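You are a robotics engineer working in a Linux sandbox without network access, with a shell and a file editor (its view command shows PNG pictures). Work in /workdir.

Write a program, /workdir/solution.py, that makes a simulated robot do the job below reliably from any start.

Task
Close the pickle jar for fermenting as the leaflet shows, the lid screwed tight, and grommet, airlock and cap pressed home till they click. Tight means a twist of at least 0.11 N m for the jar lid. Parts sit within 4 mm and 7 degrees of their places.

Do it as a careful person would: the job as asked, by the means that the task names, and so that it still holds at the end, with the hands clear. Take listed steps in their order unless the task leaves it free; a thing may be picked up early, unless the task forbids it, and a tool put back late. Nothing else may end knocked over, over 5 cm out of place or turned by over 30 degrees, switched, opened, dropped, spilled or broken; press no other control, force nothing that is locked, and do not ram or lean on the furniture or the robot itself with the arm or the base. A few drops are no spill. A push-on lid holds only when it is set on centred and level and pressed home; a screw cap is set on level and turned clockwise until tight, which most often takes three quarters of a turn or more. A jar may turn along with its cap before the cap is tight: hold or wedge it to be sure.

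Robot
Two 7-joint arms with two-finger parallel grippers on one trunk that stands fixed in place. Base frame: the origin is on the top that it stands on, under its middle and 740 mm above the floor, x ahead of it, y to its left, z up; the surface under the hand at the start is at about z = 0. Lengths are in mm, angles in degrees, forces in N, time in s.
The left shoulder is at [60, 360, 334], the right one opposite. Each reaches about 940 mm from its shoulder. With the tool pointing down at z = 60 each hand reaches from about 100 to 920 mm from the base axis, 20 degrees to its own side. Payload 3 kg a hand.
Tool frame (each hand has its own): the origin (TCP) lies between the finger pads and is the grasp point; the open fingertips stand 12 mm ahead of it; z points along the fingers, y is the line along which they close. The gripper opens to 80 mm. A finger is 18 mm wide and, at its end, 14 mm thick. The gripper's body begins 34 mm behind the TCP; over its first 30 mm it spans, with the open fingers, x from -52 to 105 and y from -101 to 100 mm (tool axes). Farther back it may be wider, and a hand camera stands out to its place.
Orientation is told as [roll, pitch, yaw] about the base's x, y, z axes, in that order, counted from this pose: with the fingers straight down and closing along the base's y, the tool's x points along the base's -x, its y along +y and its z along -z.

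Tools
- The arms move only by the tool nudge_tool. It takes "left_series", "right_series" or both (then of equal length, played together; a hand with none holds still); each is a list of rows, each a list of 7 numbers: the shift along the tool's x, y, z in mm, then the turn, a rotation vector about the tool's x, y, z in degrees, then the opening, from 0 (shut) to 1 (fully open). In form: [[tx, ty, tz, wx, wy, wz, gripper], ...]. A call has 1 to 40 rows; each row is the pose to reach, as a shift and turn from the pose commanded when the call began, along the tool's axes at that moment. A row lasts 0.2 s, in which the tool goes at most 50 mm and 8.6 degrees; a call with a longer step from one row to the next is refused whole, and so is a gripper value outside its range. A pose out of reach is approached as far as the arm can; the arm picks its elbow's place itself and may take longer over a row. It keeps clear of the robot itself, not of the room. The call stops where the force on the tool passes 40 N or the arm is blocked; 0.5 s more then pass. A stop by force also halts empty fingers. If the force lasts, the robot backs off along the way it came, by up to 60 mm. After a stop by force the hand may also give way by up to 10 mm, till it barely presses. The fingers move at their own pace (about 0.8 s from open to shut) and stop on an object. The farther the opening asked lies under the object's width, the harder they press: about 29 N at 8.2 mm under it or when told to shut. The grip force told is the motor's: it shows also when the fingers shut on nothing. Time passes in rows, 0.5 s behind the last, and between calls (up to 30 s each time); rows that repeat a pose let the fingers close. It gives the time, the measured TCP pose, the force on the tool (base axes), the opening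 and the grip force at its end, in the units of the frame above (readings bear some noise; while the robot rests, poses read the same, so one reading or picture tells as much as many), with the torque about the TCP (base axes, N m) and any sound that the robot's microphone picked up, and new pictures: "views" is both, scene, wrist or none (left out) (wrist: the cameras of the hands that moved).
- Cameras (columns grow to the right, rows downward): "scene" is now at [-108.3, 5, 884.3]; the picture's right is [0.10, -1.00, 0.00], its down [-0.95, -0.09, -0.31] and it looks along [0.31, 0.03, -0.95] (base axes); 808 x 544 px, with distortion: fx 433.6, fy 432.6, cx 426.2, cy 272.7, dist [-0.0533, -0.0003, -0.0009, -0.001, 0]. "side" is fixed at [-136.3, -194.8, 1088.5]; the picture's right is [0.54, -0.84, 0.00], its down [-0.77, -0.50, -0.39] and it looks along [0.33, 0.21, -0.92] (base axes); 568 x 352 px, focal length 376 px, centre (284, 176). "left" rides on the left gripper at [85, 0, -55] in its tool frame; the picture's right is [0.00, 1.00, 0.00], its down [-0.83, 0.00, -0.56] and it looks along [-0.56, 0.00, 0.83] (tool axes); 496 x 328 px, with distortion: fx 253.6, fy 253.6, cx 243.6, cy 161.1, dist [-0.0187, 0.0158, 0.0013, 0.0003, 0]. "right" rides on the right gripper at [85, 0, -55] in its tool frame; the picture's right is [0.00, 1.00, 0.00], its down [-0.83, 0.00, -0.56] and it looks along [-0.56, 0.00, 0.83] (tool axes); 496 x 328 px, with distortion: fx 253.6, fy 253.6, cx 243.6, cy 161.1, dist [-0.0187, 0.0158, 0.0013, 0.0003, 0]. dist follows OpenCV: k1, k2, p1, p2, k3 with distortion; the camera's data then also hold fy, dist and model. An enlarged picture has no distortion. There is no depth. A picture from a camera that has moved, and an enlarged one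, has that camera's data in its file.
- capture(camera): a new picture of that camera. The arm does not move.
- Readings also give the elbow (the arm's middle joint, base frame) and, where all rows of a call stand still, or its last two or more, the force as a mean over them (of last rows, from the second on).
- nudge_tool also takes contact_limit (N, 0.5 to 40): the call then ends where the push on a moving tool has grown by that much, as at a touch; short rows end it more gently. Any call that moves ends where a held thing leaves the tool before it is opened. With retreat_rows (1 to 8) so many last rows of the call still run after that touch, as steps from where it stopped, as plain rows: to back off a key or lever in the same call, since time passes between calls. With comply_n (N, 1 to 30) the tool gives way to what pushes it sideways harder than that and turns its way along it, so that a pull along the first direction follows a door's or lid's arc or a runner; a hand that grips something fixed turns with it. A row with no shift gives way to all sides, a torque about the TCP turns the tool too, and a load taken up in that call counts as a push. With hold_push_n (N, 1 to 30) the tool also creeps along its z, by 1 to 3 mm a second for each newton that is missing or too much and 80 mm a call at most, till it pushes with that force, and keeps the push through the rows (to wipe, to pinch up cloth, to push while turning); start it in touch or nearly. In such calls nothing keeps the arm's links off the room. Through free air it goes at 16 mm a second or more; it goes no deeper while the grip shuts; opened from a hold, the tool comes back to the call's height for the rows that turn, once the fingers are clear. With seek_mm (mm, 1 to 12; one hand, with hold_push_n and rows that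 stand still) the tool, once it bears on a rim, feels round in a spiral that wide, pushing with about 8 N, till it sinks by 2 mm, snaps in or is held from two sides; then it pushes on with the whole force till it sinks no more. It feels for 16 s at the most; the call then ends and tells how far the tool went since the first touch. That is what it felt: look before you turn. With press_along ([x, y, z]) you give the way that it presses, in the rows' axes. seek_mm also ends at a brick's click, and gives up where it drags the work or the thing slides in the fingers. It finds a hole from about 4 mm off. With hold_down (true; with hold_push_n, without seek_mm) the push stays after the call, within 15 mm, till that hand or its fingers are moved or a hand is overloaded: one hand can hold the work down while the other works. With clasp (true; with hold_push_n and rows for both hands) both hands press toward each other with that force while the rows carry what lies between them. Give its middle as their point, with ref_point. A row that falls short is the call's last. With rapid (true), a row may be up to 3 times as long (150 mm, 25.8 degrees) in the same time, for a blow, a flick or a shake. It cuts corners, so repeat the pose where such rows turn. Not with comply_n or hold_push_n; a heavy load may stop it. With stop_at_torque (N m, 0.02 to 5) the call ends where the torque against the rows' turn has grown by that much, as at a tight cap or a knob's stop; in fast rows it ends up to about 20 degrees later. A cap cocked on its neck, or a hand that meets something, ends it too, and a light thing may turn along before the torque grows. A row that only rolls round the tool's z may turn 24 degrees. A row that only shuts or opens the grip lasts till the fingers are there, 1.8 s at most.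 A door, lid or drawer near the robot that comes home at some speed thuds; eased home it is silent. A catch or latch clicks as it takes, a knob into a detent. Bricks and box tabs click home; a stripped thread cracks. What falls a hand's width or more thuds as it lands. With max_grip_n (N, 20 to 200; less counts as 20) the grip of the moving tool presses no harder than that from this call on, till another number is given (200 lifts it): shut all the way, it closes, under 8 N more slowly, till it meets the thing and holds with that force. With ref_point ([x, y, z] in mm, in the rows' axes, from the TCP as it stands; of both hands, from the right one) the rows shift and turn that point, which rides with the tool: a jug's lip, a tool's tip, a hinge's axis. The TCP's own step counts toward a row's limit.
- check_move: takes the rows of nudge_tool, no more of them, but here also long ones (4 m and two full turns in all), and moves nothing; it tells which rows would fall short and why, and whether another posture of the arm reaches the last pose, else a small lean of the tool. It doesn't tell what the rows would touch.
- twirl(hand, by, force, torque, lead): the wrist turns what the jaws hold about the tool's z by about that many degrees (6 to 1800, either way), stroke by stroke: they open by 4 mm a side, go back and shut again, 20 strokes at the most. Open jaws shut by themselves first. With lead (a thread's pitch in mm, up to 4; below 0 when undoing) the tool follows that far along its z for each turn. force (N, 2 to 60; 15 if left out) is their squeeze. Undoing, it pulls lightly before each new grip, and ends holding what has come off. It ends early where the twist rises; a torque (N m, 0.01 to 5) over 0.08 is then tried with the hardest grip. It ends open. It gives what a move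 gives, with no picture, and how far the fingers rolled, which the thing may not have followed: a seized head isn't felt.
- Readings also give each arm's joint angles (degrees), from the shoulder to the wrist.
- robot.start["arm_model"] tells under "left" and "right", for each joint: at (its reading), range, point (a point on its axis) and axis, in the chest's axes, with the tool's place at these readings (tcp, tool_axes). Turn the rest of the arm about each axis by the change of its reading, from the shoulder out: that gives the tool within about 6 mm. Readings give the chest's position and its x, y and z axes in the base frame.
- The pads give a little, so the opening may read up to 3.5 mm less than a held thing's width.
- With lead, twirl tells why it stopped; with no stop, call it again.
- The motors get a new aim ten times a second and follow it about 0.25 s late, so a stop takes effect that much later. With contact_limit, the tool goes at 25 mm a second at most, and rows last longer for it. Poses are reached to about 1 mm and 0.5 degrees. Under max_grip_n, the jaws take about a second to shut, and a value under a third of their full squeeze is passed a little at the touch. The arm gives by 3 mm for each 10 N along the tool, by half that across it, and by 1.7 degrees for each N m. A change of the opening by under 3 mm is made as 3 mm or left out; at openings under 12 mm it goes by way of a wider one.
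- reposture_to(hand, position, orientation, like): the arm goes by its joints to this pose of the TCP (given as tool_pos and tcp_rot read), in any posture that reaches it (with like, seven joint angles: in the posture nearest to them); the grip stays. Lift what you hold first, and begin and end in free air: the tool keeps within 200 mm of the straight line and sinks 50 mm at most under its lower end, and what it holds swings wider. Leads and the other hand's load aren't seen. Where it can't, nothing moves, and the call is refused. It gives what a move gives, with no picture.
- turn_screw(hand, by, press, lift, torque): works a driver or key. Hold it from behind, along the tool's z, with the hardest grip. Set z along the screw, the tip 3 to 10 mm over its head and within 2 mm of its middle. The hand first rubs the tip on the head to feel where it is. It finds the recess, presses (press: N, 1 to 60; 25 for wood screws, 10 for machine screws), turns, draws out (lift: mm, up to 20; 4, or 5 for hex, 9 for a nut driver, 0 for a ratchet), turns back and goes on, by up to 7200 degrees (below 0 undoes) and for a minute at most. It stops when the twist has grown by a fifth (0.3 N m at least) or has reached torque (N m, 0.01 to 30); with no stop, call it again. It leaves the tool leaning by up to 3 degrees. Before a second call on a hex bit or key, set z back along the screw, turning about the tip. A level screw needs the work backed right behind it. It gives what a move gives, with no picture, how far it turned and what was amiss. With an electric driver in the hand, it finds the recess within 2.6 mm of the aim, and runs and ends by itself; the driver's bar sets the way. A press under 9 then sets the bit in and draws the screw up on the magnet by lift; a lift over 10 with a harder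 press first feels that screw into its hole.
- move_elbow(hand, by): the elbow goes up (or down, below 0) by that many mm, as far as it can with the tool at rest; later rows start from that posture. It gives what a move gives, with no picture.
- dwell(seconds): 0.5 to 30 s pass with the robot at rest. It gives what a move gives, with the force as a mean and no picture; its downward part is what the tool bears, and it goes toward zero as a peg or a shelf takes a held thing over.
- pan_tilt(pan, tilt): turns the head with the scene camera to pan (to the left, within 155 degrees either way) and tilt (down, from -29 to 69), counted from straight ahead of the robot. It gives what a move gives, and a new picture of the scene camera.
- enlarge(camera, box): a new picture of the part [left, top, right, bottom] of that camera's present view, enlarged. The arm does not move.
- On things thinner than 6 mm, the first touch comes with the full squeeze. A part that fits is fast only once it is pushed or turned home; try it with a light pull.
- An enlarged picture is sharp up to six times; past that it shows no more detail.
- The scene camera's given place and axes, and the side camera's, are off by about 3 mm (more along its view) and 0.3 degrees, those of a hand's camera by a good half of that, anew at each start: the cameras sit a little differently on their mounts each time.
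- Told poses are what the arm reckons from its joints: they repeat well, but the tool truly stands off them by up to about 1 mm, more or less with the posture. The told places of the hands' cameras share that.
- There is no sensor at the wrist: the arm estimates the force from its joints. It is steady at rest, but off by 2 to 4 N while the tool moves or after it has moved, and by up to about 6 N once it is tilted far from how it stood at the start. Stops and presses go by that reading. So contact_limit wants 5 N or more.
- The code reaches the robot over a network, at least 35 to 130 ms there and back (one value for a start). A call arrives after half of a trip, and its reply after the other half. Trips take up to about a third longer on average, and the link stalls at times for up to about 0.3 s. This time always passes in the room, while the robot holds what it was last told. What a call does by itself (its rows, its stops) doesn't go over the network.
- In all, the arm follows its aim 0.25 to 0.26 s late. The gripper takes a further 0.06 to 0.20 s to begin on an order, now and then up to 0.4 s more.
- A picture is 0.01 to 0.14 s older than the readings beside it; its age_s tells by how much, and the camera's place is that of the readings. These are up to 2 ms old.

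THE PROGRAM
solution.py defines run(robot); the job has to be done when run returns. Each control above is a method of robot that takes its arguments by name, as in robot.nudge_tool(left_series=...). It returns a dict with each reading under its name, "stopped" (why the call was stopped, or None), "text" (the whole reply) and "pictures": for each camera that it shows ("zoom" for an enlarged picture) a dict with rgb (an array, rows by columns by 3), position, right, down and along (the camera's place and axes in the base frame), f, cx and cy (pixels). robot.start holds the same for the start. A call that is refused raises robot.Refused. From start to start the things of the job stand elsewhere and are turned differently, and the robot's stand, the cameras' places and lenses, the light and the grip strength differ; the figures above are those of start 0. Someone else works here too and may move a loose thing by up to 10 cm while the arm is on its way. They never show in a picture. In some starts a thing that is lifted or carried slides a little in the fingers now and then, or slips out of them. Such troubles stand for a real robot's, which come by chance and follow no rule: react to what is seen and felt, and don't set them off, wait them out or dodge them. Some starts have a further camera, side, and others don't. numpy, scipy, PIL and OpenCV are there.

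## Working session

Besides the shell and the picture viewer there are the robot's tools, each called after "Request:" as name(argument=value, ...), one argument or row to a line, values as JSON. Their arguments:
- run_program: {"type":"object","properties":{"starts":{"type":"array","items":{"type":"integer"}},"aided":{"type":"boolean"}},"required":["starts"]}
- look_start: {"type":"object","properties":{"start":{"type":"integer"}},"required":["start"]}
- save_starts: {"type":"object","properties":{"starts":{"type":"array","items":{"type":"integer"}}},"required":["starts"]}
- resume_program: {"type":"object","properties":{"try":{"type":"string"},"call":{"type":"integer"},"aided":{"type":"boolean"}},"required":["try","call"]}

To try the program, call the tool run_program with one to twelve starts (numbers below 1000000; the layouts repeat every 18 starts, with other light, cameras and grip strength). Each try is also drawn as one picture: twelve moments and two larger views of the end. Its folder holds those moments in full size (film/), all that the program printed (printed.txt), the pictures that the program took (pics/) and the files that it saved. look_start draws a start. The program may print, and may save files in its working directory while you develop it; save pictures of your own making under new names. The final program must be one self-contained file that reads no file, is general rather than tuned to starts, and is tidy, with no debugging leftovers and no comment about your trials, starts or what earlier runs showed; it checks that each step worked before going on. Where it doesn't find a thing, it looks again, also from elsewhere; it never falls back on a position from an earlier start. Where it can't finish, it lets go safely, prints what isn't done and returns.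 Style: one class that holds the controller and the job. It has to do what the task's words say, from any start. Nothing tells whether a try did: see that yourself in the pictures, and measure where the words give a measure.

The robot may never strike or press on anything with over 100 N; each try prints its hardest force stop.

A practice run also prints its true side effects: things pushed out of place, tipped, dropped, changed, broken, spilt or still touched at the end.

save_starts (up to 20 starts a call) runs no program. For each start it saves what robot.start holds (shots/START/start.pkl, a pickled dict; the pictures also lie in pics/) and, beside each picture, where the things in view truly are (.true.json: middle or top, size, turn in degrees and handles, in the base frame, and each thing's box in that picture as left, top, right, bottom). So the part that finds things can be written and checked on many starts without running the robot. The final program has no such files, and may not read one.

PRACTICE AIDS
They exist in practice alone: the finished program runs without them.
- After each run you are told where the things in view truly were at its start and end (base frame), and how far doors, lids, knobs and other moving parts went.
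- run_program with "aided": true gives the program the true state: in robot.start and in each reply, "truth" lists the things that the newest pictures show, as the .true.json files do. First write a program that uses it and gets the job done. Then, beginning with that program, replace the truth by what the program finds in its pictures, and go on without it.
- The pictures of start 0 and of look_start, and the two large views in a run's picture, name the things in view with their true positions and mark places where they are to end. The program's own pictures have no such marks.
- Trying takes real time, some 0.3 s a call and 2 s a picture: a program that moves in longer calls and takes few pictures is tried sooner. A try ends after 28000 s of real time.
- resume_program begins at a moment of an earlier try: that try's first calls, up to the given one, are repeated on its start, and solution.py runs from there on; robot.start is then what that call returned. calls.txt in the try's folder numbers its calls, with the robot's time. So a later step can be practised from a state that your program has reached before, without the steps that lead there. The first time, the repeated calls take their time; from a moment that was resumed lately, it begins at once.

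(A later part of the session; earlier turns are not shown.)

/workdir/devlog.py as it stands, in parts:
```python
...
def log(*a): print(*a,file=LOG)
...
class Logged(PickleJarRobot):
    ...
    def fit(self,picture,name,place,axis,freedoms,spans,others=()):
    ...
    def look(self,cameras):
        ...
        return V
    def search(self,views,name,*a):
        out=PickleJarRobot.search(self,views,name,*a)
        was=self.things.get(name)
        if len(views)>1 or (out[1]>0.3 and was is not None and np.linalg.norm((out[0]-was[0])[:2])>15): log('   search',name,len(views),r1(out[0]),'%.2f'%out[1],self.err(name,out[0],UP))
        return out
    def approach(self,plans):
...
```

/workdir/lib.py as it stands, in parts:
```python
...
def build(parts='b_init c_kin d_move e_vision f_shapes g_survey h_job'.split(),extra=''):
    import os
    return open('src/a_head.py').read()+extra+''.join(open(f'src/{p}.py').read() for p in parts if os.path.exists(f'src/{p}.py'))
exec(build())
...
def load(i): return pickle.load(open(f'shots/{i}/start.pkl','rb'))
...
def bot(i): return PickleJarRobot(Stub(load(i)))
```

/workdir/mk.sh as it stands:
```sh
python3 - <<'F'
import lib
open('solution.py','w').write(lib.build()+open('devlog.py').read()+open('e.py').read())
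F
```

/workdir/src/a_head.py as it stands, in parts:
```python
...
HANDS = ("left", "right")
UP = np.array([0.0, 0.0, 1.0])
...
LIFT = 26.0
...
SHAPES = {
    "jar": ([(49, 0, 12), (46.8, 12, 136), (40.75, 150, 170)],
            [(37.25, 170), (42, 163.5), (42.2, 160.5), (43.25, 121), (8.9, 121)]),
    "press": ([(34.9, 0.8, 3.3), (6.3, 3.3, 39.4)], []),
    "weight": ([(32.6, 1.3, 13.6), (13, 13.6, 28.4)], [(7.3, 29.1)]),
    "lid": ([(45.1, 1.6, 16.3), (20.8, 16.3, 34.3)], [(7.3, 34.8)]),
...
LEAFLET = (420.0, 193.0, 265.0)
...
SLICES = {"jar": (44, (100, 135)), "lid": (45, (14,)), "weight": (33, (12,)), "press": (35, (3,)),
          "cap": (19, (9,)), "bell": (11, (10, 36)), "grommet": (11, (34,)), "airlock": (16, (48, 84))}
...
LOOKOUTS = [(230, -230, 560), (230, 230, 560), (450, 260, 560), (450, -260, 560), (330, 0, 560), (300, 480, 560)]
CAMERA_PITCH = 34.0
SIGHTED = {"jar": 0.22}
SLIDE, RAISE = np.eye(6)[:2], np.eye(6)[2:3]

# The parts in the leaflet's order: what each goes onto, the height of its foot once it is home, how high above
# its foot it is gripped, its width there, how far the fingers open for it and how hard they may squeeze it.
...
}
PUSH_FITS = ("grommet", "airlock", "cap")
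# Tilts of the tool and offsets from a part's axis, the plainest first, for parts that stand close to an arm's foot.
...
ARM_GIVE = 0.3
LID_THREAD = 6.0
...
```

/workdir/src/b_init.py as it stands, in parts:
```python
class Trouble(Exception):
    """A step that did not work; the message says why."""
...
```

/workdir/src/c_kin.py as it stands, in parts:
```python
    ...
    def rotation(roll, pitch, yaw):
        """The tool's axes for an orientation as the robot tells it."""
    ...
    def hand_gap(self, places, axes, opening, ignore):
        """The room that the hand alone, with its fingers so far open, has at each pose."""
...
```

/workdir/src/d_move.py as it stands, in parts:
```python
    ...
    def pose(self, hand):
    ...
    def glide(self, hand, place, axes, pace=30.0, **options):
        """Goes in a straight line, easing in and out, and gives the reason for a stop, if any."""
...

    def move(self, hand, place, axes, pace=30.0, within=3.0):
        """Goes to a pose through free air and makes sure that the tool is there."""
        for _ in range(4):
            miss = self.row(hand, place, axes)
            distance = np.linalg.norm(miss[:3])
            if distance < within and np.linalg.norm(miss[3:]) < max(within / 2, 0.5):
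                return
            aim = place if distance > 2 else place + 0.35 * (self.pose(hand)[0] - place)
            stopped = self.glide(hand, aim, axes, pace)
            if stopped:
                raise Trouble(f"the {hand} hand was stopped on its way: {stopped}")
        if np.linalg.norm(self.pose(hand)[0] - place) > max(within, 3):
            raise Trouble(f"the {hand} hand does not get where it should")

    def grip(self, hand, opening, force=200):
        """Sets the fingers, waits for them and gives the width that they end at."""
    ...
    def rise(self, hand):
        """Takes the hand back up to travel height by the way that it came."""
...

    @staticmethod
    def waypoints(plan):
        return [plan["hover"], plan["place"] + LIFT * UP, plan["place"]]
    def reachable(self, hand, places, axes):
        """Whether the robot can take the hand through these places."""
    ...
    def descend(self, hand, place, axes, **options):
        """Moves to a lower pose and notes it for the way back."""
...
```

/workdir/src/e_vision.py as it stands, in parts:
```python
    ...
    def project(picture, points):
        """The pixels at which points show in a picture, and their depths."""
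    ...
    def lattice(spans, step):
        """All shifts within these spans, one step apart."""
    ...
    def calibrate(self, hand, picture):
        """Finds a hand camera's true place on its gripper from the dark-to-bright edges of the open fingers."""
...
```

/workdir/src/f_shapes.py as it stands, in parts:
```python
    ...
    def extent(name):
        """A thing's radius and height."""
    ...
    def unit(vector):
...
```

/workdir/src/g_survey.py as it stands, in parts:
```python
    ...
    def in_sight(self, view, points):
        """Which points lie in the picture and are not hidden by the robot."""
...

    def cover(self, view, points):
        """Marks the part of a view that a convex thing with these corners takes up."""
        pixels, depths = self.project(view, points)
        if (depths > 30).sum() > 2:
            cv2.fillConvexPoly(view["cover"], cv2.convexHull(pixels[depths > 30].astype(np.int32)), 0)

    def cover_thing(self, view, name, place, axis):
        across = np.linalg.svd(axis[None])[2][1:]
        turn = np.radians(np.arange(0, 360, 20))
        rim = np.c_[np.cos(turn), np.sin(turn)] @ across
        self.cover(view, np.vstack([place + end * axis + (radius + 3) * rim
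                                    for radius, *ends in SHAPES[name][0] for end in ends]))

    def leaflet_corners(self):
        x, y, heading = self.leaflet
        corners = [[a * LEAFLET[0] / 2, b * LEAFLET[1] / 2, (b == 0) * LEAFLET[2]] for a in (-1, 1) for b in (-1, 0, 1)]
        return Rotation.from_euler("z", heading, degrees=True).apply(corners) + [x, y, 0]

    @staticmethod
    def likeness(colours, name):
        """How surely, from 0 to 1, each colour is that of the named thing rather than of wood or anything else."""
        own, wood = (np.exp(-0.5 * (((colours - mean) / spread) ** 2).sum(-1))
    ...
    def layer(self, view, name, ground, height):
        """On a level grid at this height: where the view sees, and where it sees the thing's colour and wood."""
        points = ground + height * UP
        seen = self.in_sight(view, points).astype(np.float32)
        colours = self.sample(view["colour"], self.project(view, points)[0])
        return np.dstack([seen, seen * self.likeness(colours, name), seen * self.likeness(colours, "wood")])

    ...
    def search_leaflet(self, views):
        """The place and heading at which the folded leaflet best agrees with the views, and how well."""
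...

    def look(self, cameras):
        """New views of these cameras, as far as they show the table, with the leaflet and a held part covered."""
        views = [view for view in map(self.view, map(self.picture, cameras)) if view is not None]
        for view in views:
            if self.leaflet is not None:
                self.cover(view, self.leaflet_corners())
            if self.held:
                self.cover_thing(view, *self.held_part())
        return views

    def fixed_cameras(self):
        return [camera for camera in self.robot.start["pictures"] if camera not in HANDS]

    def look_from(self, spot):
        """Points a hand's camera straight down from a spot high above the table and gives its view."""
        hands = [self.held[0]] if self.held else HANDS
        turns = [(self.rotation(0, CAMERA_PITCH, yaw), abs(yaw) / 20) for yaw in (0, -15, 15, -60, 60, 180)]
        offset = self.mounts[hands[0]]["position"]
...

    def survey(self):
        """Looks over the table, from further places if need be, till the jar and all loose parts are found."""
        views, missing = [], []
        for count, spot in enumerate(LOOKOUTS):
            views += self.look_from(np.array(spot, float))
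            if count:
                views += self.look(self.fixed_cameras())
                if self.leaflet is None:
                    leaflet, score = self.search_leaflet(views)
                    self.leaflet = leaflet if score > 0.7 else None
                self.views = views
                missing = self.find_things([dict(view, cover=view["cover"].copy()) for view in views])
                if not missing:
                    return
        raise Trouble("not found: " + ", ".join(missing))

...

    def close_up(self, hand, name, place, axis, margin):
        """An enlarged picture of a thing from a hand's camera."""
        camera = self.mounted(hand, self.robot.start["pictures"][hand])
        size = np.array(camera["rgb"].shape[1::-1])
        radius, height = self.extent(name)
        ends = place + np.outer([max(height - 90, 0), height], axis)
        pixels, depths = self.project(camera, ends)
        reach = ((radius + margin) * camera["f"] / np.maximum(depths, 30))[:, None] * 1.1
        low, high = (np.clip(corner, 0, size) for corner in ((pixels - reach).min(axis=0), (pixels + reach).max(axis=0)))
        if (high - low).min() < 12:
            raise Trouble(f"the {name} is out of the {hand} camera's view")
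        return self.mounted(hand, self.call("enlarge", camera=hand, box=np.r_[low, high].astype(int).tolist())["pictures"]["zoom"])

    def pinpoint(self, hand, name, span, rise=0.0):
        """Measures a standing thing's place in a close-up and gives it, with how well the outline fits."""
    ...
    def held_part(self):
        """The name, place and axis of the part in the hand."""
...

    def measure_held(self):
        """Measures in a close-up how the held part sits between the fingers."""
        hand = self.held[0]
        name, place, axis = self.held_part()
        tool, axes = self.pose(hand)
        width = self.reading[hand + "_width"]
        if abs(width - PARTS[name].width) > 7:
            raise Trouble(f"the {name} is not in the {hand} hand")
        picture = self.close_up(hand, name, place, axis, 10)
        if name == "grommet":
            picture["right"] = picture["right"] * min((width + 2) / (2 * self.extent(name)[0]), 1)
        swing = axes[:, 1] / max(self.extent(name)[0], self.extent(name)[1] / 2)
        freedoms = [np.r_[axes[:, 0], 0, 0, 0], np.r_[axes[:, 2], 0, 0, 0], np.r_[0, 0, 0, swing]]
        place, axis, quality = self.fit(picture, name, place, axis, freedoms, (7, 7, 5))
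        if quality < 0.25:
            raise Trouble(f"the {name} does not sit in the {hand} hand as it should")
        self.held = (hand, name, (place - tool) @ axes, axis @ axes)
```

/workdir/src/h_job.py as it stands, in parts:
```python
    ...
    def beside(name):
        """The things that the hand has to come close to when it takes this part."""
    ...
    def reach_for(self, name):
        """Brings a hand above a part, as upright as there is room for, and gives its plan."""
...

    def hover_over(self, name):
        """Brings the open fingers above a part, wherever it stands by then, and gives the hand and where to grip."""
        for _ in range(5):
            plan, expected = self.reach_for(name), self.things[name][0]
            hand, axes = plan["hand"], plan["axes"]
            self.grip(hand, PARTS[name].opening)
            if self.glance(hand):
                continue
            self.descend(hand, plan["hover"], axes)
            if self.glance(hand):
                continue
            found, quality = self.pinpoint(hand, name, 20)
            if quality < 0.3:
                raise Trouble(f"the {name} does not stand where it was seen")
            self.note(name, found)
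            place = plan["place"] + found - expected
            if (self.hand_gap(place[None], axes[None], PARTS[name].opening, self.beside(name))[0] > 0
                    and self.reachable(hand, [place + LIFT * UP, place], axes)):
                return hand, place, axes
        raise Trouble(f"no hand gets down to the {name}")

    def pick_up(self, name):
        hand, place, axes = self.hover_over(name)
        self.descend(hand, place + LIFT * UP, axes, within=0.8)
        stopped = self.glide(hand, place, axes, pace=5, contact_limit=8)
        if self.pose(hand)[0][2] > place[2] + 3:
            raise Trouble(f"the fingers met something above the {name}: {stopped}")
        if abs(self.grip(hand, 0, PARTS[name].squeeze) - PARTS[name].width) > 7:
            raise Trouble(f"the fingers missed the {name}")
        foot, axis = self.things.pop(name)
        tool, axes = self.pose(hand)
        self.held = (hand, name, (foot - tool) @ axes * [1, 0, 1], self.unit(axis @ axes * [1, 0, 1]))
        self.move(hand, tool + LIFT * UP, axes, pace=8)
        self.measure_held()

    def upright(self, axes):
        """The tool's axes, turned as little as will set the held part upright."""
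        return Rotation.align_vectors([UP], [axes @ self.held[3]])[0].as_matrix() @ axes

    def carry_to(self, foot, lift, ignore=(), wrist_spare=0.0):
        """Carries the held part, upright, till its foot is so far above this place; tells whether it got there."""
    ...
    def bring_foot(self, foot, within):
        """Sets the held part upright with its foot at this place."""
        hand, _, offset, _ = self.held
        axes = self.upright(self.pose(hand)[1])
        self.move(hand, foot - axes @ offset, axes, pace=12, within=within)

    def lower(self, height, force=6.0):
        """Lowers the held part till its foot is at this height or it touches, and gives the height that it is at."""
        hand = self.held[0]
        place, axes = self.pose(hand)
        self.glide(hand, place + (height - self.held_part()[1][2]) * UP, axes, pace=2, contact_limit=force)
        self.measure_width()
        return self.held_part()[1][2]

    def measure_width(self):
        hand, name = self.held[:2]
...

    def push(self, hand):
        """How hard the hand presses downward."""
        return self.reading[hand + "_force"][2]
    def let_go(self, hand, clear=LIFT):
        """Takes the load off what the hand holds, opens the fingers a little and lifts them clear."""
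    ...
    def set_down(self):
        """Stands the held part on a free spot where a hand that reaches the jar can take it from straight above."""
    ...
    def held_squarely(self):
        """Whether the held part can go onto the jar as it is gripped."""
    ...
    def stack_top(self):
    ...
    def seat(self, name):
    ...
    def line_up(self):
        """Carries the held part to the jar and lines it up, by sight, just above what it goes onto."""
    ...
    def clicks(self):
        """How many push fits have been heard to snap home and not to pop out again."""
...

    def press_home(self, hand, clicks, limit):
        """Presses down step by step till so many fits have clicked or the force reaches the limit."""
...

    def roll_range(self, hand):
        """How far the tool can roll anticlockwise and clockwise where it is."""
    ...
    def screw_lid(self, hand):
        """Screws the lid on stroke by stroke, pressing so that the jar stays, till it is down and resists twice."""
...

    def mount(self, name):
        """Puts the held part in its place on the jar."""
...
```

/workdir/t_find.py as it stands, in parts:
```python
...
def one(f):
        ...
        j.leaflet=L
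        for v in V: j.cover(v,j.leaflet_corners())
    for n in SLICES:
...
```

```bash
cd /workdir
python3 - <<'F'
p='src/a_head.py'; s=open(p).read()
s=s.replace('SIGHTED = {"jar": 0.22}\n','SIGHTED, JAR_SIGHTED, FITS = 0.4, 0.24, 0.27\n')
open(p,'w').write(s)

p='src/d_move.py'; s=open(p).read()
s=s.replace('''def move(self, hand, place, axes, pace=30.0, within=3.0):''','''def move(self, hand, place, axes, pace=30.0, within=3.0, **options):''')
s=s.replace('''            stopped = self.glide(hand, aim, axes, pace)
            if stopped:
''','''            stopped = self.glide(hand, aim, axes, pace, **options)
            if stopped:
''')
open(p,'w').write(s)

p='src/g_survey.py'; s=open(p).read()
def sub(a,b,new):
    global s
    i=s.index(a); k=s.index(b,i+1) if b else len(s); s=s[:i]+new+s[k:]
sub("    def cover(self, view","    @staticmethod\n    def likeness",'''    def cover(self, view, points):
        """Marks the part of a view that a convex thing with these points on it takes up."""
        pixels, depths = self.project(view, points)
        near = depths > 0.55 * np.linalg.norm(points - view["position"], axis=1)
        if near.sum() > 2:
            cv2.fillConvexPoly(view["cover"], cv2.convexHull(pixels[near].astype(np.int32)), 0)

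    def cover_thing(self, view, name, place, axis):
        turn = np.radians(np.arange(0, 360, 20))
        rim = np.c_[np.cos(turn), np.sin(turn)] @ np.linalg.svd(axis[None])[2][1:]
        self.cover(view, np.vstack([place + height * axis + (radius + 3) * rim
                                    for radius, *ends in SHAPES[name][0] for height in np.linspace(*ends, 4)]))

    def cover_leaflet(self, view):
        if self.leaflet is not None:
            x, y, heading = self.leaflet
            along, across = self.lattice((1, 1), 0.0625).T
            faces = np.c_[along / 2, across / 2, 1 - np.abs(across)] * LEAFLET
            self.cover(view, Rotation.from_euler("z", heading, degrees=True).apply(faces) + [x, y, 0])

''')
s=s.replace('''        return np.dstack([seen, seen * self.likeness(colours, name), seen * self.likeness(colours, "wood")])''',
'''        own = np.max([self.likeness(colours, part) for part in [name] + self.done[:3] * (name == "jar")], axis=0)
        return np.dstack([seen, seen * own, seen * self.likeness(colours, "wood")])''')
sub("    def look(self, cameras)","    def fixed_cameras",'''    def look(self, cameras):
        """New views of these cameras, as far as they show the table, with a held part covered."""
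        views = [view for view in map(self.view, map(self.picture, cameras)) if view is not None]
        for view in views if self.held else ():
            self.cover_thing(view, *self.held_part())
        return views

    def covered(self, views, names):
        """Copies of the views with the leaflet and these things covered."""
        views = [dict(view, cover=view["cover"].copy()) for view in views]
        for view in views:
            self.cover_leaflet(view)
            for name in names:
                self.cover_thing(view, name, *self.things[name])
        return views

''')
sub("    def survey(self)","    def close_up",'''    def survey(self, wanted):
        """Looks over the table, from further places if need be, till the wanted things are found."""
        self.views = self.look_from(np.array(LOOKOUTS[0], float))
        for spot in LOOKOUTS[1:]:
            self.views += self.look_from(np.array(spot, float)) + self.look(self.fixed_cameras())
            if self.leaflet is None:
                leaflet, score = self.search_leaflet(self.views)
                self.leaflet = leaflet if score > 0.7 else None
            found = self.find_things()
            missing = [name for name in wanted if name not in found]
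            if not missing:
                return
        raise Trouble("not found: " + ", ".join(missing))

    def loose(self):
        """The jar and the parts that stand about, the largest first."""
        return [name for name in SLICES if name not in self.done and not (self.held and self.held[1] == name)]

    def find_things(self):
        """Searches the survey's views for the jar and the loose parts and gives those that show."""
        found = []
        for name in self.loose():
            area = (self.things["grommet"][0][:2], (75, 75)) if name == "airlock" and not self.done and "grommet" in found else ()
            place, score = self.search(self.covered(self.views, found + self.done * (name != "jar")), name, *area)
            if score > (JAR_SIGHTED if name == "jar" else SIGHTED):
                self.note(name, place)
                found.append(name)
        if {"grommet", "airlock"} <= set(found) and not self.done:
            self.things["block"] = ((self.things["grommet"][0] + self.things["airlock"][0]) / 2 * [1, 1, 0], UP)
        return found

    def note(self, name, place, axis=UP):
        """Notes where a thing stands, and with it those that it stands together with."""
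        stack = ["jar"] + self.done
        company = ["block"] if name == "airlock" else stack if name in stack and name != "press" else []
        if name in self.things:
            shift = (place - self.things[name][0]) * [1, 1, 0]
            self.things.update({other: (self.things[other][0] + shift, UP) for other in company if other in self.things})
        self.things[name] = (place, axis)

    def glance(self, hand):
        """Looks whether the things in a hand's view are still in their places, and tells if one has been moved."""
        views, moved = self.look([hand]), False
        for name in self.loose() if views else ():
            was = self.things[name][0]
            others = [other for other in self.loose() + self.done * (name != "jar") if other != name]
            place, score = self.search(self.covered(views, others), name, was[:2], (125, 125))
            if (score > (JAR_SIGHTED if name == "jar" else SIGHTED) + 0.08 and np.linalg.norm((place - was)[:2]) > 22
                    and self.in_sight(self.covered(views, others)[0], was + SLICES[name][1][-1] * UP)):
                self.note(name, place)
                moved = True
        return moved

''')
sub("    def measure_held",None,'''    def check_held(self):
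        hand, name = self.held[:2]
        if abs(self.reading[hand + "_width"] - PARTS[name].width) > 7:
            self.held = None
            raise Trouble(f"the {name} is not in the {hand} hand")

    def measure_held(self):
        """Measures in a close-up how the held part sits between the fingers."""
        self.check_held()
        hand = self.held[0]
        name, place, axis = self.held_part()
        tool, axes = self.pose(hand)
        picture = self.close_up(hand, name, place, axis, 10)
        swing = axes[:, 1] / max(self.extent(name)[0], self.extent(name)[1] / 2)
        freedoms, spans = [np.r_[axes[:, 0], 0, 0, 0], np.r_[axes[:, 2], 0, 0, 0], np.r_[0, 0, 0, swing]], (7, 7, 5)
        if name == "grommet":
            # Squeezed flat between black pads, it shows too little for more than how far it has slid down.
            picture["right"] = picture["right"] * min((self.reading[hand + "_width"] + 2) / (2 * self.extent(name)[0]), 1)
            freedoms, spans = RAISE, (4,)
        place, axis, quality = self.fit(picture, name, place, axis, freedoms, spans)
        if quality < FITS and name != "grommet":
            raise Trouble(f"the {name} does not sit in the {hand} hand as it should")
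        self.held = (hand, name, (place - tool) @ axes, axis @ axes)
''')
open(p,'w').write(s)

p='src/h_job.py'; s=open(p).read()
sub("    def hover_over","    def upright",'''    def hover_over(self, name):
        """Brings the open fingers just above a part that two looks show at rest; gives the hand and where to grip."""
        for _ in range(5):
            plan, expected = self.reach_for(name), self.things[name][0]
            hand, axes = plan["hand"], plan["axes"]
            self.grip(hand, PARTS[name].opening)
            if self.glance(hand):
                continue
            self.descend(hand, plan["hover"], axes)
            if self.glance(hand):
                continue
            found, quality = self.pinpoint(hand, name, 20)
            place = plan["place"] + found - expected
            if quality > FITS:
                self.note(name, found)
                if (self.hand_gap(place[None], axes[None], PARTS[name].opening, self.beside(name))[0] <= 0
                        or not self.reachable(hand, [place + LIFT * UP, place], axes)):
                    continue
                self.descend(hand, place + LIFT * UP, axes, within=0.8)
                again, quality = self.pinpoint(hand, name, 5)
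                if quality > FITS and np.linalg.norm(again - found) < 2.5:
                    return hand, place + (again - found) / 2, axes
                self.move(hand, plan["hover"], axes)
            if not self.glance(hand) and quality <= FITS:
                break
        raise Trouble(f"the {name} does not stand where it was seen")

    def pick_up(self, name):
        hand, place, axes = self.hover_over(name)
        stopped = self.glide(hand, place, axes, pace=5, contact_limit=8)
        if self.pose(hand)[0][2] > place[2] + 3:
            raise Trouble(f"the fingers met something above the {name}: {stopped}")
        self.grip(hand, 0, PARTS[name].squeeze)
        foot, axis = self.things[name]
        tool, axes = self.pose(hand)
        self.held = (hand, name, (foot - tool) @ axes * [1, 0, 1], self.unit(axis @ axes * [1, 0, 1]))
        self.check_held()
        del self.things[name]
        self.move(hand, tool + LIFT * UP, axes, pace=8)
        self.measure_held()

''')
s=s.replace('''        self.move(hand, foot - axes @ offset, axes, pace=12, within=within)
''','''        self.move(hand, foot - axes @ offset, axes, pace=5, within=within, contact_limit=8)
''')
sub("    def measure_width","    def push(self","")
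s=s.replace("self.measure_width()","self.check_held()")
s=s.replace('''        if quality < 0.25:
            raise Trouble(f"the {name} does not stand''','''        if quality < FITS:
            raise Trouble(f"the {name} does not stand''')
sub("    def mount(self",None,'''    def insert(self, name):
        """Lines the held part up and lowers it into its place; a push fit is pressed till it clicks."""
        hand, part = self.held[0], PARTS[name]
        self.line_up()
        lowest = self.stack_top() + 16 - part.grasp if name == "bell" else part.seat + LID_THREAD * (name == "lid")
        short = self.lower(lowest - 2) - lowest
        if short > part.leeway:
            raise Trouble(f"the {name} stops {short:.0f} mm above its place")
        if name in PUSH_FITS:
            self.press_home(hand, name, 30)

    def tamp(self, name):
        """Presses on top of the stack with the fingertips till all push fits up to this one have clicked."""
        place = self.seat(name) + (self.extent(name)[1] + 12) * UP
        options = [(place, self.rotation(0, 0, yaw), 0, 50 * UP) for yaw in range(-180, 180, 30)]
        plan = self.approach(self.plan(HANDS, options, ignore=["jar", name] + self.done))
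        if not plan:
            raise Trouble(f"no hand can press on the {name}")
        hand, axes = plan["hand"], plan["axes"]
        self.grip(hand, 14 * (name == "airlock"))
        self.descend(hand, plan["hover"], axes)
        found, quality = self.pinpoint(hand, name, 6, rise=6)
        place = found + (self.extent(name)[1] + 12) * UP
        if quality > FITS:
            self.move(hand, place + 6 * UP, axes, pace=5, within=0.6, contact_limit=8)
            self.glide(hand, place - 4 * UP, axes, pace=2, contact_limit=6)
            self.press_home(hand, name, 37)
            self.move(hand, plan["hover"], axes, pace=12)
        return hand

    def inspect(self, hand, name):
        """Makes sure, in a close-up, that a part sits in its place."""
        self.things[name] = (self.seat(name), UP)
        place, quality = self.pinpoint(hand, name, 5, rise=6)
        if quality < FITS or abs(place[2] - PARTS[name].seat) > 3.5:
            raise Trouble(f"the {name} does not sit in its place")
        if name in PUSH_FITS and self.clicks() <= PUSH_FITS.index(name):
            raise Trouble(f"the {name} has not clicked home")

    def mount(self, name):
        """Takes a part and puts it in its place on the jar."""
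        if not self.held:
            self.pick_up(name)
        if not self.held_squarely():
            self.set_down()
            self.pick_up(name)
        hand = self.held[0]
        self.insert(name)
        if name == "lid":
            self.screw_lid(hand)
        else:
            self.things[name] = (self.seat(name), UP)
            self.let_go(hand, 50)
            if name in PUSH_FITS and self.clicks() <= PUSH_FITS.index(name):
                hand = self.tamp(name)
        self.inspect(hand, name)
        self.done.append(name)

    def recover(self, name):
        """Backs away after a mishap and looks where things are now."""
        if self.held and abs(self.reading[self.held[0] + "_width"] - PARTS[name].width) > 7:
            self.held = None
        for hand in HANDS:
            if not (self.held and self.held[0] == hand) and self.opening[hand] == 0:
                self.grip(hand, self.reading[hand + "_width"] + 10)
            self.rise(hand)
        self.survey(["jar"] if self.held else ["jar", name])

    def run(self):
        """Does the job."""
        for hand in HANDS:
            self.calibrate(hand, self.robot.start["pictures"][hand])
        self.survey(SLICES)
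        for name in PARTS:
            for attempt in range(4):
                try:
                    if attempt:
                        self.recover(name)
                    self.mount(name)
                    break
                except Trouble as trouble:
                    reason = trouble
            else:
                raise reason
        for hand in HANDS:
            self.rise(hand)
''')
sub("    def press_home","    def roll_range",'''    def press_home(self, hand, name, limit):
        """Presses down step by step till the push fits up to this one have clicked or the force is at its limit."""
        for _ in range(9):
            if self.clicks() > PUSH_FITS.index(name) or self.push(hand) > limit - 2:
                break
            place, axes = self.pose(hand)
            self.glide(hand, place - np.clip(ARM_GIVE * (limit - self.push(hand)), 1, 2.5) * UP, axes, pace=1)

''')
open(p,'w').write(s)

p='src/a_head.py'; s=open(p).read()
sub("# The parts in the leaflet","PUSH_FITS",'''# The parts in the leaflet's order: what each goes onto, the height of its foot once it is home, how far above that
# it may stop when lowered lightly, how high above its foot it is gripped, its width there, how far the fingers
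# open for it and how hard they may squeeze it.
Part = namedtuple("Part", "base seat leeway grasp width opening squeeze")
PARTS = {
    "press": Part("jar", 125.0, 5.0, 33.0, 12.5, 36.0, 200),
    "weight": Part("press", 128.0, 5.0, 28.0, 25.6, 46.0, 200),
    "lid": Part("jar", 157.0, 3.5, 31.0, 41.1, 64.0, 200),
    "grommet": Part("lid", 182.0, 7.0, 23.0, 17.5, 42.0, 20),
    "airlock": Part("grommet", 183.0, 12.0, 68.0, 31.0, 52.0, 200),
    "bell": Part("airlock", 219.0, 8.0, 43.0, 21.4, 42.0, 20),
    "cap": Part("airlock", 254.5, 7.0, 14.0, 36.9, 58.0, 20),
}
''')
open(p,'w').write(s)
F
sed -i 's/def search(self,views,name,\*a):/def search(self,views,name,*a):/; s/for n in .survey pick_up set_down mount screw_lid recover tamp inspect./for n in "survey pick_up set_down insert mount screw_lid recover tamp inspect"/' devlog.py
sed -i 's/for v in V: j.cover(v,j.leaflet_corners())/for v in V: j.cover_leaflet(v)/' t_find.py
cat > e.py <<'F'
def run(robot):
    j=Logged(robot); t0=time.time()
    try: j.run()
    except Trouble as e: print('TROUBLE',e)
    except Exception: log(traceback.format_exc()); print(traceback.format_exc()[-300:])
    print('done',len(j.done),'real',round(time.time()-t0),[s[7:] for s in j.sounds])
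F
sh mk.sh && python3 -c "import solution" && OMP_NUM_THREADS=1 python3 t_find.py 'runs/016_start[08]/views.pkl' && grep -h "contact_limit\|^=====\|snap" runs/008_start17/printed.txt | cut -c1-110 | tail -12; python3 - <<'F'
from lib import *
j=bot(0)
for f in sorted(glob.glob('runs/017_start0/fit05[359]*')):
    d=pickle.load(open(f,'rb')); t=d['truth']['grommet']; p=np.array(t['centre'])-[0,0,9.5]
    if t['tilt']<3:
        o=j.fit(d['picture'],'grommet',p,UP,RAISE,(4,)); print(f,o[0]-p,o[2])
F
```

```text
  0 leaf 1.32 (   7   -5   1)| jar  9 0.58/0.24 lid  4 0.75/0.29 wei  1 0.80/0.10 pre  3 0.82/0.12 cap  2 0.81/0.07 bel  2 0.75/0.03 gro  1 0.76/0.28 air  2 0.77/0.36 5.5s
  8 leaf 1.53 (   2    0   1)| jar  3 0.40/0.15 lid  3 0.72/0.28 wei  5 0.75/0.22 pre  2 0.70/0.24 cap  3 0.74/0.04 bel  2 0.65/0.02 gro  2 0.71/0.35 air  4 0.57/0.31 5.5s
 134.8 nudge r [177.7, 0.8, 193.4] [-0.2, -0.1, 120.0] F [-1.4, -0.9, -0.1] Mz 0.03 w 41.1 39.2 {'contact_limi
===== grommet
 227.9 nudge r [177.9, 0.7, 213.2] [0.0, 0.1, 120.2] F [0.6, 0.7, 1.2] Mz 0.14 w 21.6 21.5 {'contact_limit': 6
 238.6 nudge r [179.3, 2.1, 204.1] [0.0, -0.2, 120.2] F [3.1, 1.2, 10.3] Mz 0.21 w 21.6 21.4  ['heard: snap']
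===== airlock
 277.0 nudge l [178.0, 0.7, 275.9] [0.0, 0.0, -120.2] F [-0.5, 0.8, 2.1] Mz 0.12 w 31.0 38.9 {'contact_limit':
===== bell
 329.7 nudge r [178.3, 1.6, 276.9] [0.0, 0.0, 120.1] F [-0.1, 0.5, -1.4] Mz 0.0 w 21.4 18.5 {'contact_limit': 
===== cap
 370.6 nudge l [178.4, 1.0, 270.2] [-0.1, 0.0, -120.0] F [-1.0, 1.1, 1.8] Mz -0.02 w 36.9 18.9 {'contact_limit
 378.5 nudge l [178.6, -0.8, 268.1] [-0.1, -0.3, -120.1] F [-2.5, 4.4, 20.0] Mz -0.16 w 36.9 19.3  ['heard: sn
 381.2 nudge l [178.7, -1.3, 266.7] [0.1, -0.4, -120.1] F [-3.1, 4.7, 26.5] Mz -0.1 w 36.9 19.3  ['heard: snap
runs/017_start0/fit053_grommet.pkl [0.         0.         0.96257602] 0.410325378577866
```

```bash
cd /workdir && sed -n '/^===== grommet/,$p' runs/008_start17/printed.txt | awk '/contact_limit/{p=12} p>0{print; p--}' | grep -v "^ *[0-9.]* dwell" | cut -c1-130 | sed 's/nudge //' | awk 'NR<=22 || NR>30'
```

```text
 227.9 r [177.9, 0.7, 213.2] [0.0, 0.1, 120.2] F [0.6, 0.7, 1.2] Mz 0.14 w 21.6 21.5 {'contact_limit': 6} ["stopped in row 1
TRUTH grommet {'jar': ([179.0, 3.0, 85.0], [0.0, 170.0], 89.0, 0), 'grommet': ([177.0, 1.0, 201.0], [191.0, 210.0], -95.0, 1)}
 230.5 r [177.9, 0.9, 213.2] [0.0, 0.1, 120.2] F [0.1, -0.7, 6.0] Mz 0.14 w 21.6 20.6  
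 231.8 r [178.8, 1.8, 211.3] [-0.2, -0.1, 120.2] F [1.8, 0.4, 5.2] Mz 0.16 w 21.6 20.5  
 233.2 r [178.8, 1.9, 208.2] [-0.2, 0.0, 120.2] F [2.4, 2.2, 1.1] Mz 0.18 w 21.6 21.3  
 234.5 r [178.8, 1.9, 205.9] [-0.2, 0.0, 120.2] F [2.5, 3.5, 0.1] Mz 0.24 w 21.6 20.5  
 235.9 r [178.8, 1.9, 205.5] [-0.2, -0.1, 120.2] F [1.9, 2.5, 3.4] Mz 0.25 w 21.6 21.0  
 237.2 r [178.8, 2.2, 205.4] [-0.2, -0.1, 120.2] F [1.2, 1.0, 8.8] Mz 0.25 w 21.6 21.3  
 238.6 r [179.3, 2.1, 204.1] [0.0, -0.2, 120.2] F [3.1, 1.2, 10.3] Mz 0.21 w 21.6 21.4  ['heard: snap']
TRUTH grommet {'jar': ([179.0, 3.0, 85.0], [0.0, 170.0], 89.0, 0), 'grommet': ([179.0, 3.0, 192.0], [182.0, 201.0], -95.0, 0)}
 240.0 r [179.3, 2.0, 204.0] [0.0, -0.1, 120.2] F [0.5, 0.4, -1.6] Mz 0.21 w 33.6 0.1 {'max_grip_n': 200} 
 277.0 l [178.0, 0.7, 275.9] [0.0, 0.0, -120.2] F [-0.5, 0.8, 2.1] Mz 0.12 w 31.0 38.9 {'contact_limit': 6} ["stopped in row
TRUTH airlock {'jar': ([179.0, 3.0, 85.0], [0.0, 170.0], 89.0, 0), 'airlock': ([178.0, 1.0, 241.0], [200.0, 282.0], -106.0, 0)}
 279.6 l [178.2, 0.7, 275.5] [0.0, 0.1, -120.2] F [-0.1, 2.1, 6.1] Mz 0.11 w 31.0 39.0  
 280.9 l [177.9, 1.7, 272.6] [0.2, 0.2, -120.2] F [1.2, 0.5, 2.6] Mz 0.2 w 31.0 39.3  
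 282.3 l [177.9, 1.4, 270.1] [0.1, 0.4, -120.2] F [1.3, 1.9, 3.2] Mz 0.11 w 31.0 38.8  
 283.6 l [177.8, 1.2, 267.9] [0.1, 0.3, -120.2] F [2.0, 2.3, 2.6] Mz 0.07 w 31.0 38.5  
 285.0 l [177.9, 1.4, 266.2] [0.1, 0.1, -120.2] F [0.9, 0.4, 0.7] Mz -0.02 w 31.0 39.1  
 286.3 l [178.0, 1.5, 263.8] [0.1, 0.0, -120.2] F [0.4, -0.7, 0.6] Mz 0.01 w 31.0 39.3  
 287.6 l [178.2, 1.3, 262.3] [0.1, 0.0, -120.2] F [0.7, -0.7, 0.8] Mz 0.05 w 31.0 38.9  
TRUTH airlock {'jar': ([179.0, 3.0, 85.0], [0.0, 170.0], 89.0, 0), 'airlock': ([178.0, 2.0, 228.0], [187.0, 269.0], -106.0, 1)}
 288.7 l [178.2, 1.3, 262.2] [0.1, 0.0, -120.2] F [0.1, -1.5, 0.5] Mz 0.06 w 43.0 0.1 {'max_grip_n': 200} 
TRUTH cap {'jar': ([179.0, 3.0, 85.0], [0.0, 170.0], 89.0, 0), 'cap': ([114.0, -189.0, 7.0], [0.0, 13.0], -88.0, 0)}
 340.6 repos r [119.6, -699.5, 763.2] [0.0, 0.0, -80.1] F [1.2, 0.9, -0.7] Mz 0.09 w 33.4 0.2  
 346.3 repos l [223.8, -189.6, 399.5] [0.1, 0.1, -130.1] F [0.0, 0.5, 0.1] Mz 0.02 w 43.0 0.0  
 370.6 l [178.4, 1.0, 270.2] [-0.1, 0.0, -120.0] F [-1.0, 1.1, 1.8] Mz -0.02 w 36.9 18.9 {'contact_limit': 6} ["stopped in r
TRUTH cap {'jar': ([179.0, 3.0, 85.0], [0.0, 170.0], 89.0, 0), 'cap': ([179.0, 1.0, 262.0], [256.0, 269.0], -78.0, 0)}
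 373.1 l [178.5, 0.8, 270.1] [-0.1, -0.1, -120.0] F [-1.0, 1.3, 5.0] Mz -0.03 w 36.8 18.4  
 374.5 l [179.0, 0.2, 269.7] [0.0, -0.1, -120.0] F [-1.2, 2.7, 10.3] Mz -0.03 w 36.8 18.8  
 375.8 l [178.8, -0.4, 269.4] [0.0, -0.1, -120.0] F [-1.0, 3.4, 14.9] Mz -0.07 w 36.8 19.1  
 377.2 l [178.7, -0.7, 269.0] [0.2, -0.2, -120.1] F [-1.3, 2.1, 16.4] Mz -0.03 w 36.8 18.5  
 378.5 l [178.6, -0.8, 268.1] [-0.1, -0.3, -120.1] F [-2.5, 4.4, 20.0] Mz -0.16 w 36.9 19.3  ['heard: snap']
 379.9 l [178.3, -1.0, 267.6] [0.0, -0.4, -120.0] F [-3.2, 4.1, 22.4] Mz -0.12 w 36.9 19.1  
 381.2 l [178.7, -1.3, 266.7] [0.1, -0.4, -120.1] F [-3.1, 4.7, 26.5] Mz -0.1 w 36.9 19.3  ['heard: snap, pop']
TRUTH cap {'jar': ([179.0, 3.0, 85.0], [0.0, 170.0], 89.0, 0), 'cap': ([179.0, -1.0, 260.0], [253.0, 268.0], -77.0, 2)}
 383.8 l [179.0, -0.9, 267.2] [0.3, -0.4, -120.1] F [-1.7, 1.7, 0.8] Mz -0.07 w 49.0 0.1 {'max_grip_n': 200} 
```

```bash
cd /workdir && python3 - <<'F'
p='src/a_head.py'; s=open(p).read()
s=s.replace('Part("lid", 182.0, 7.0,','Part("lid", 182.0, 12.0,').replace('Part("grommet", 183.0, 12.0,','Part("grommet", 183.0, 19.0,').replace('Part("airlock", 254.5, 7.0,','Part("airlock", 254.5, 12.0,')
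open(p,'w').write(s)
p='src/h_job.py'; s=open(p).read()
s=s.replace("        for _ in range(9):\n            if self.clicks()","        for _ in range(16):\n            if self.clicks()")
s=s.replace('''            self.press_home(hand, name, 30)
''','''            self.press_home(hand, name, 30)
            if self.clicks() <= PUSH_FITS.index(name) and self.held_part()[1][2] > part.seat + 4:
                raise Trouble(f"the {name} does not go in")
''')
open(p,'w').write(s)
F
sh mk.sh
```

```text
(no output)
```

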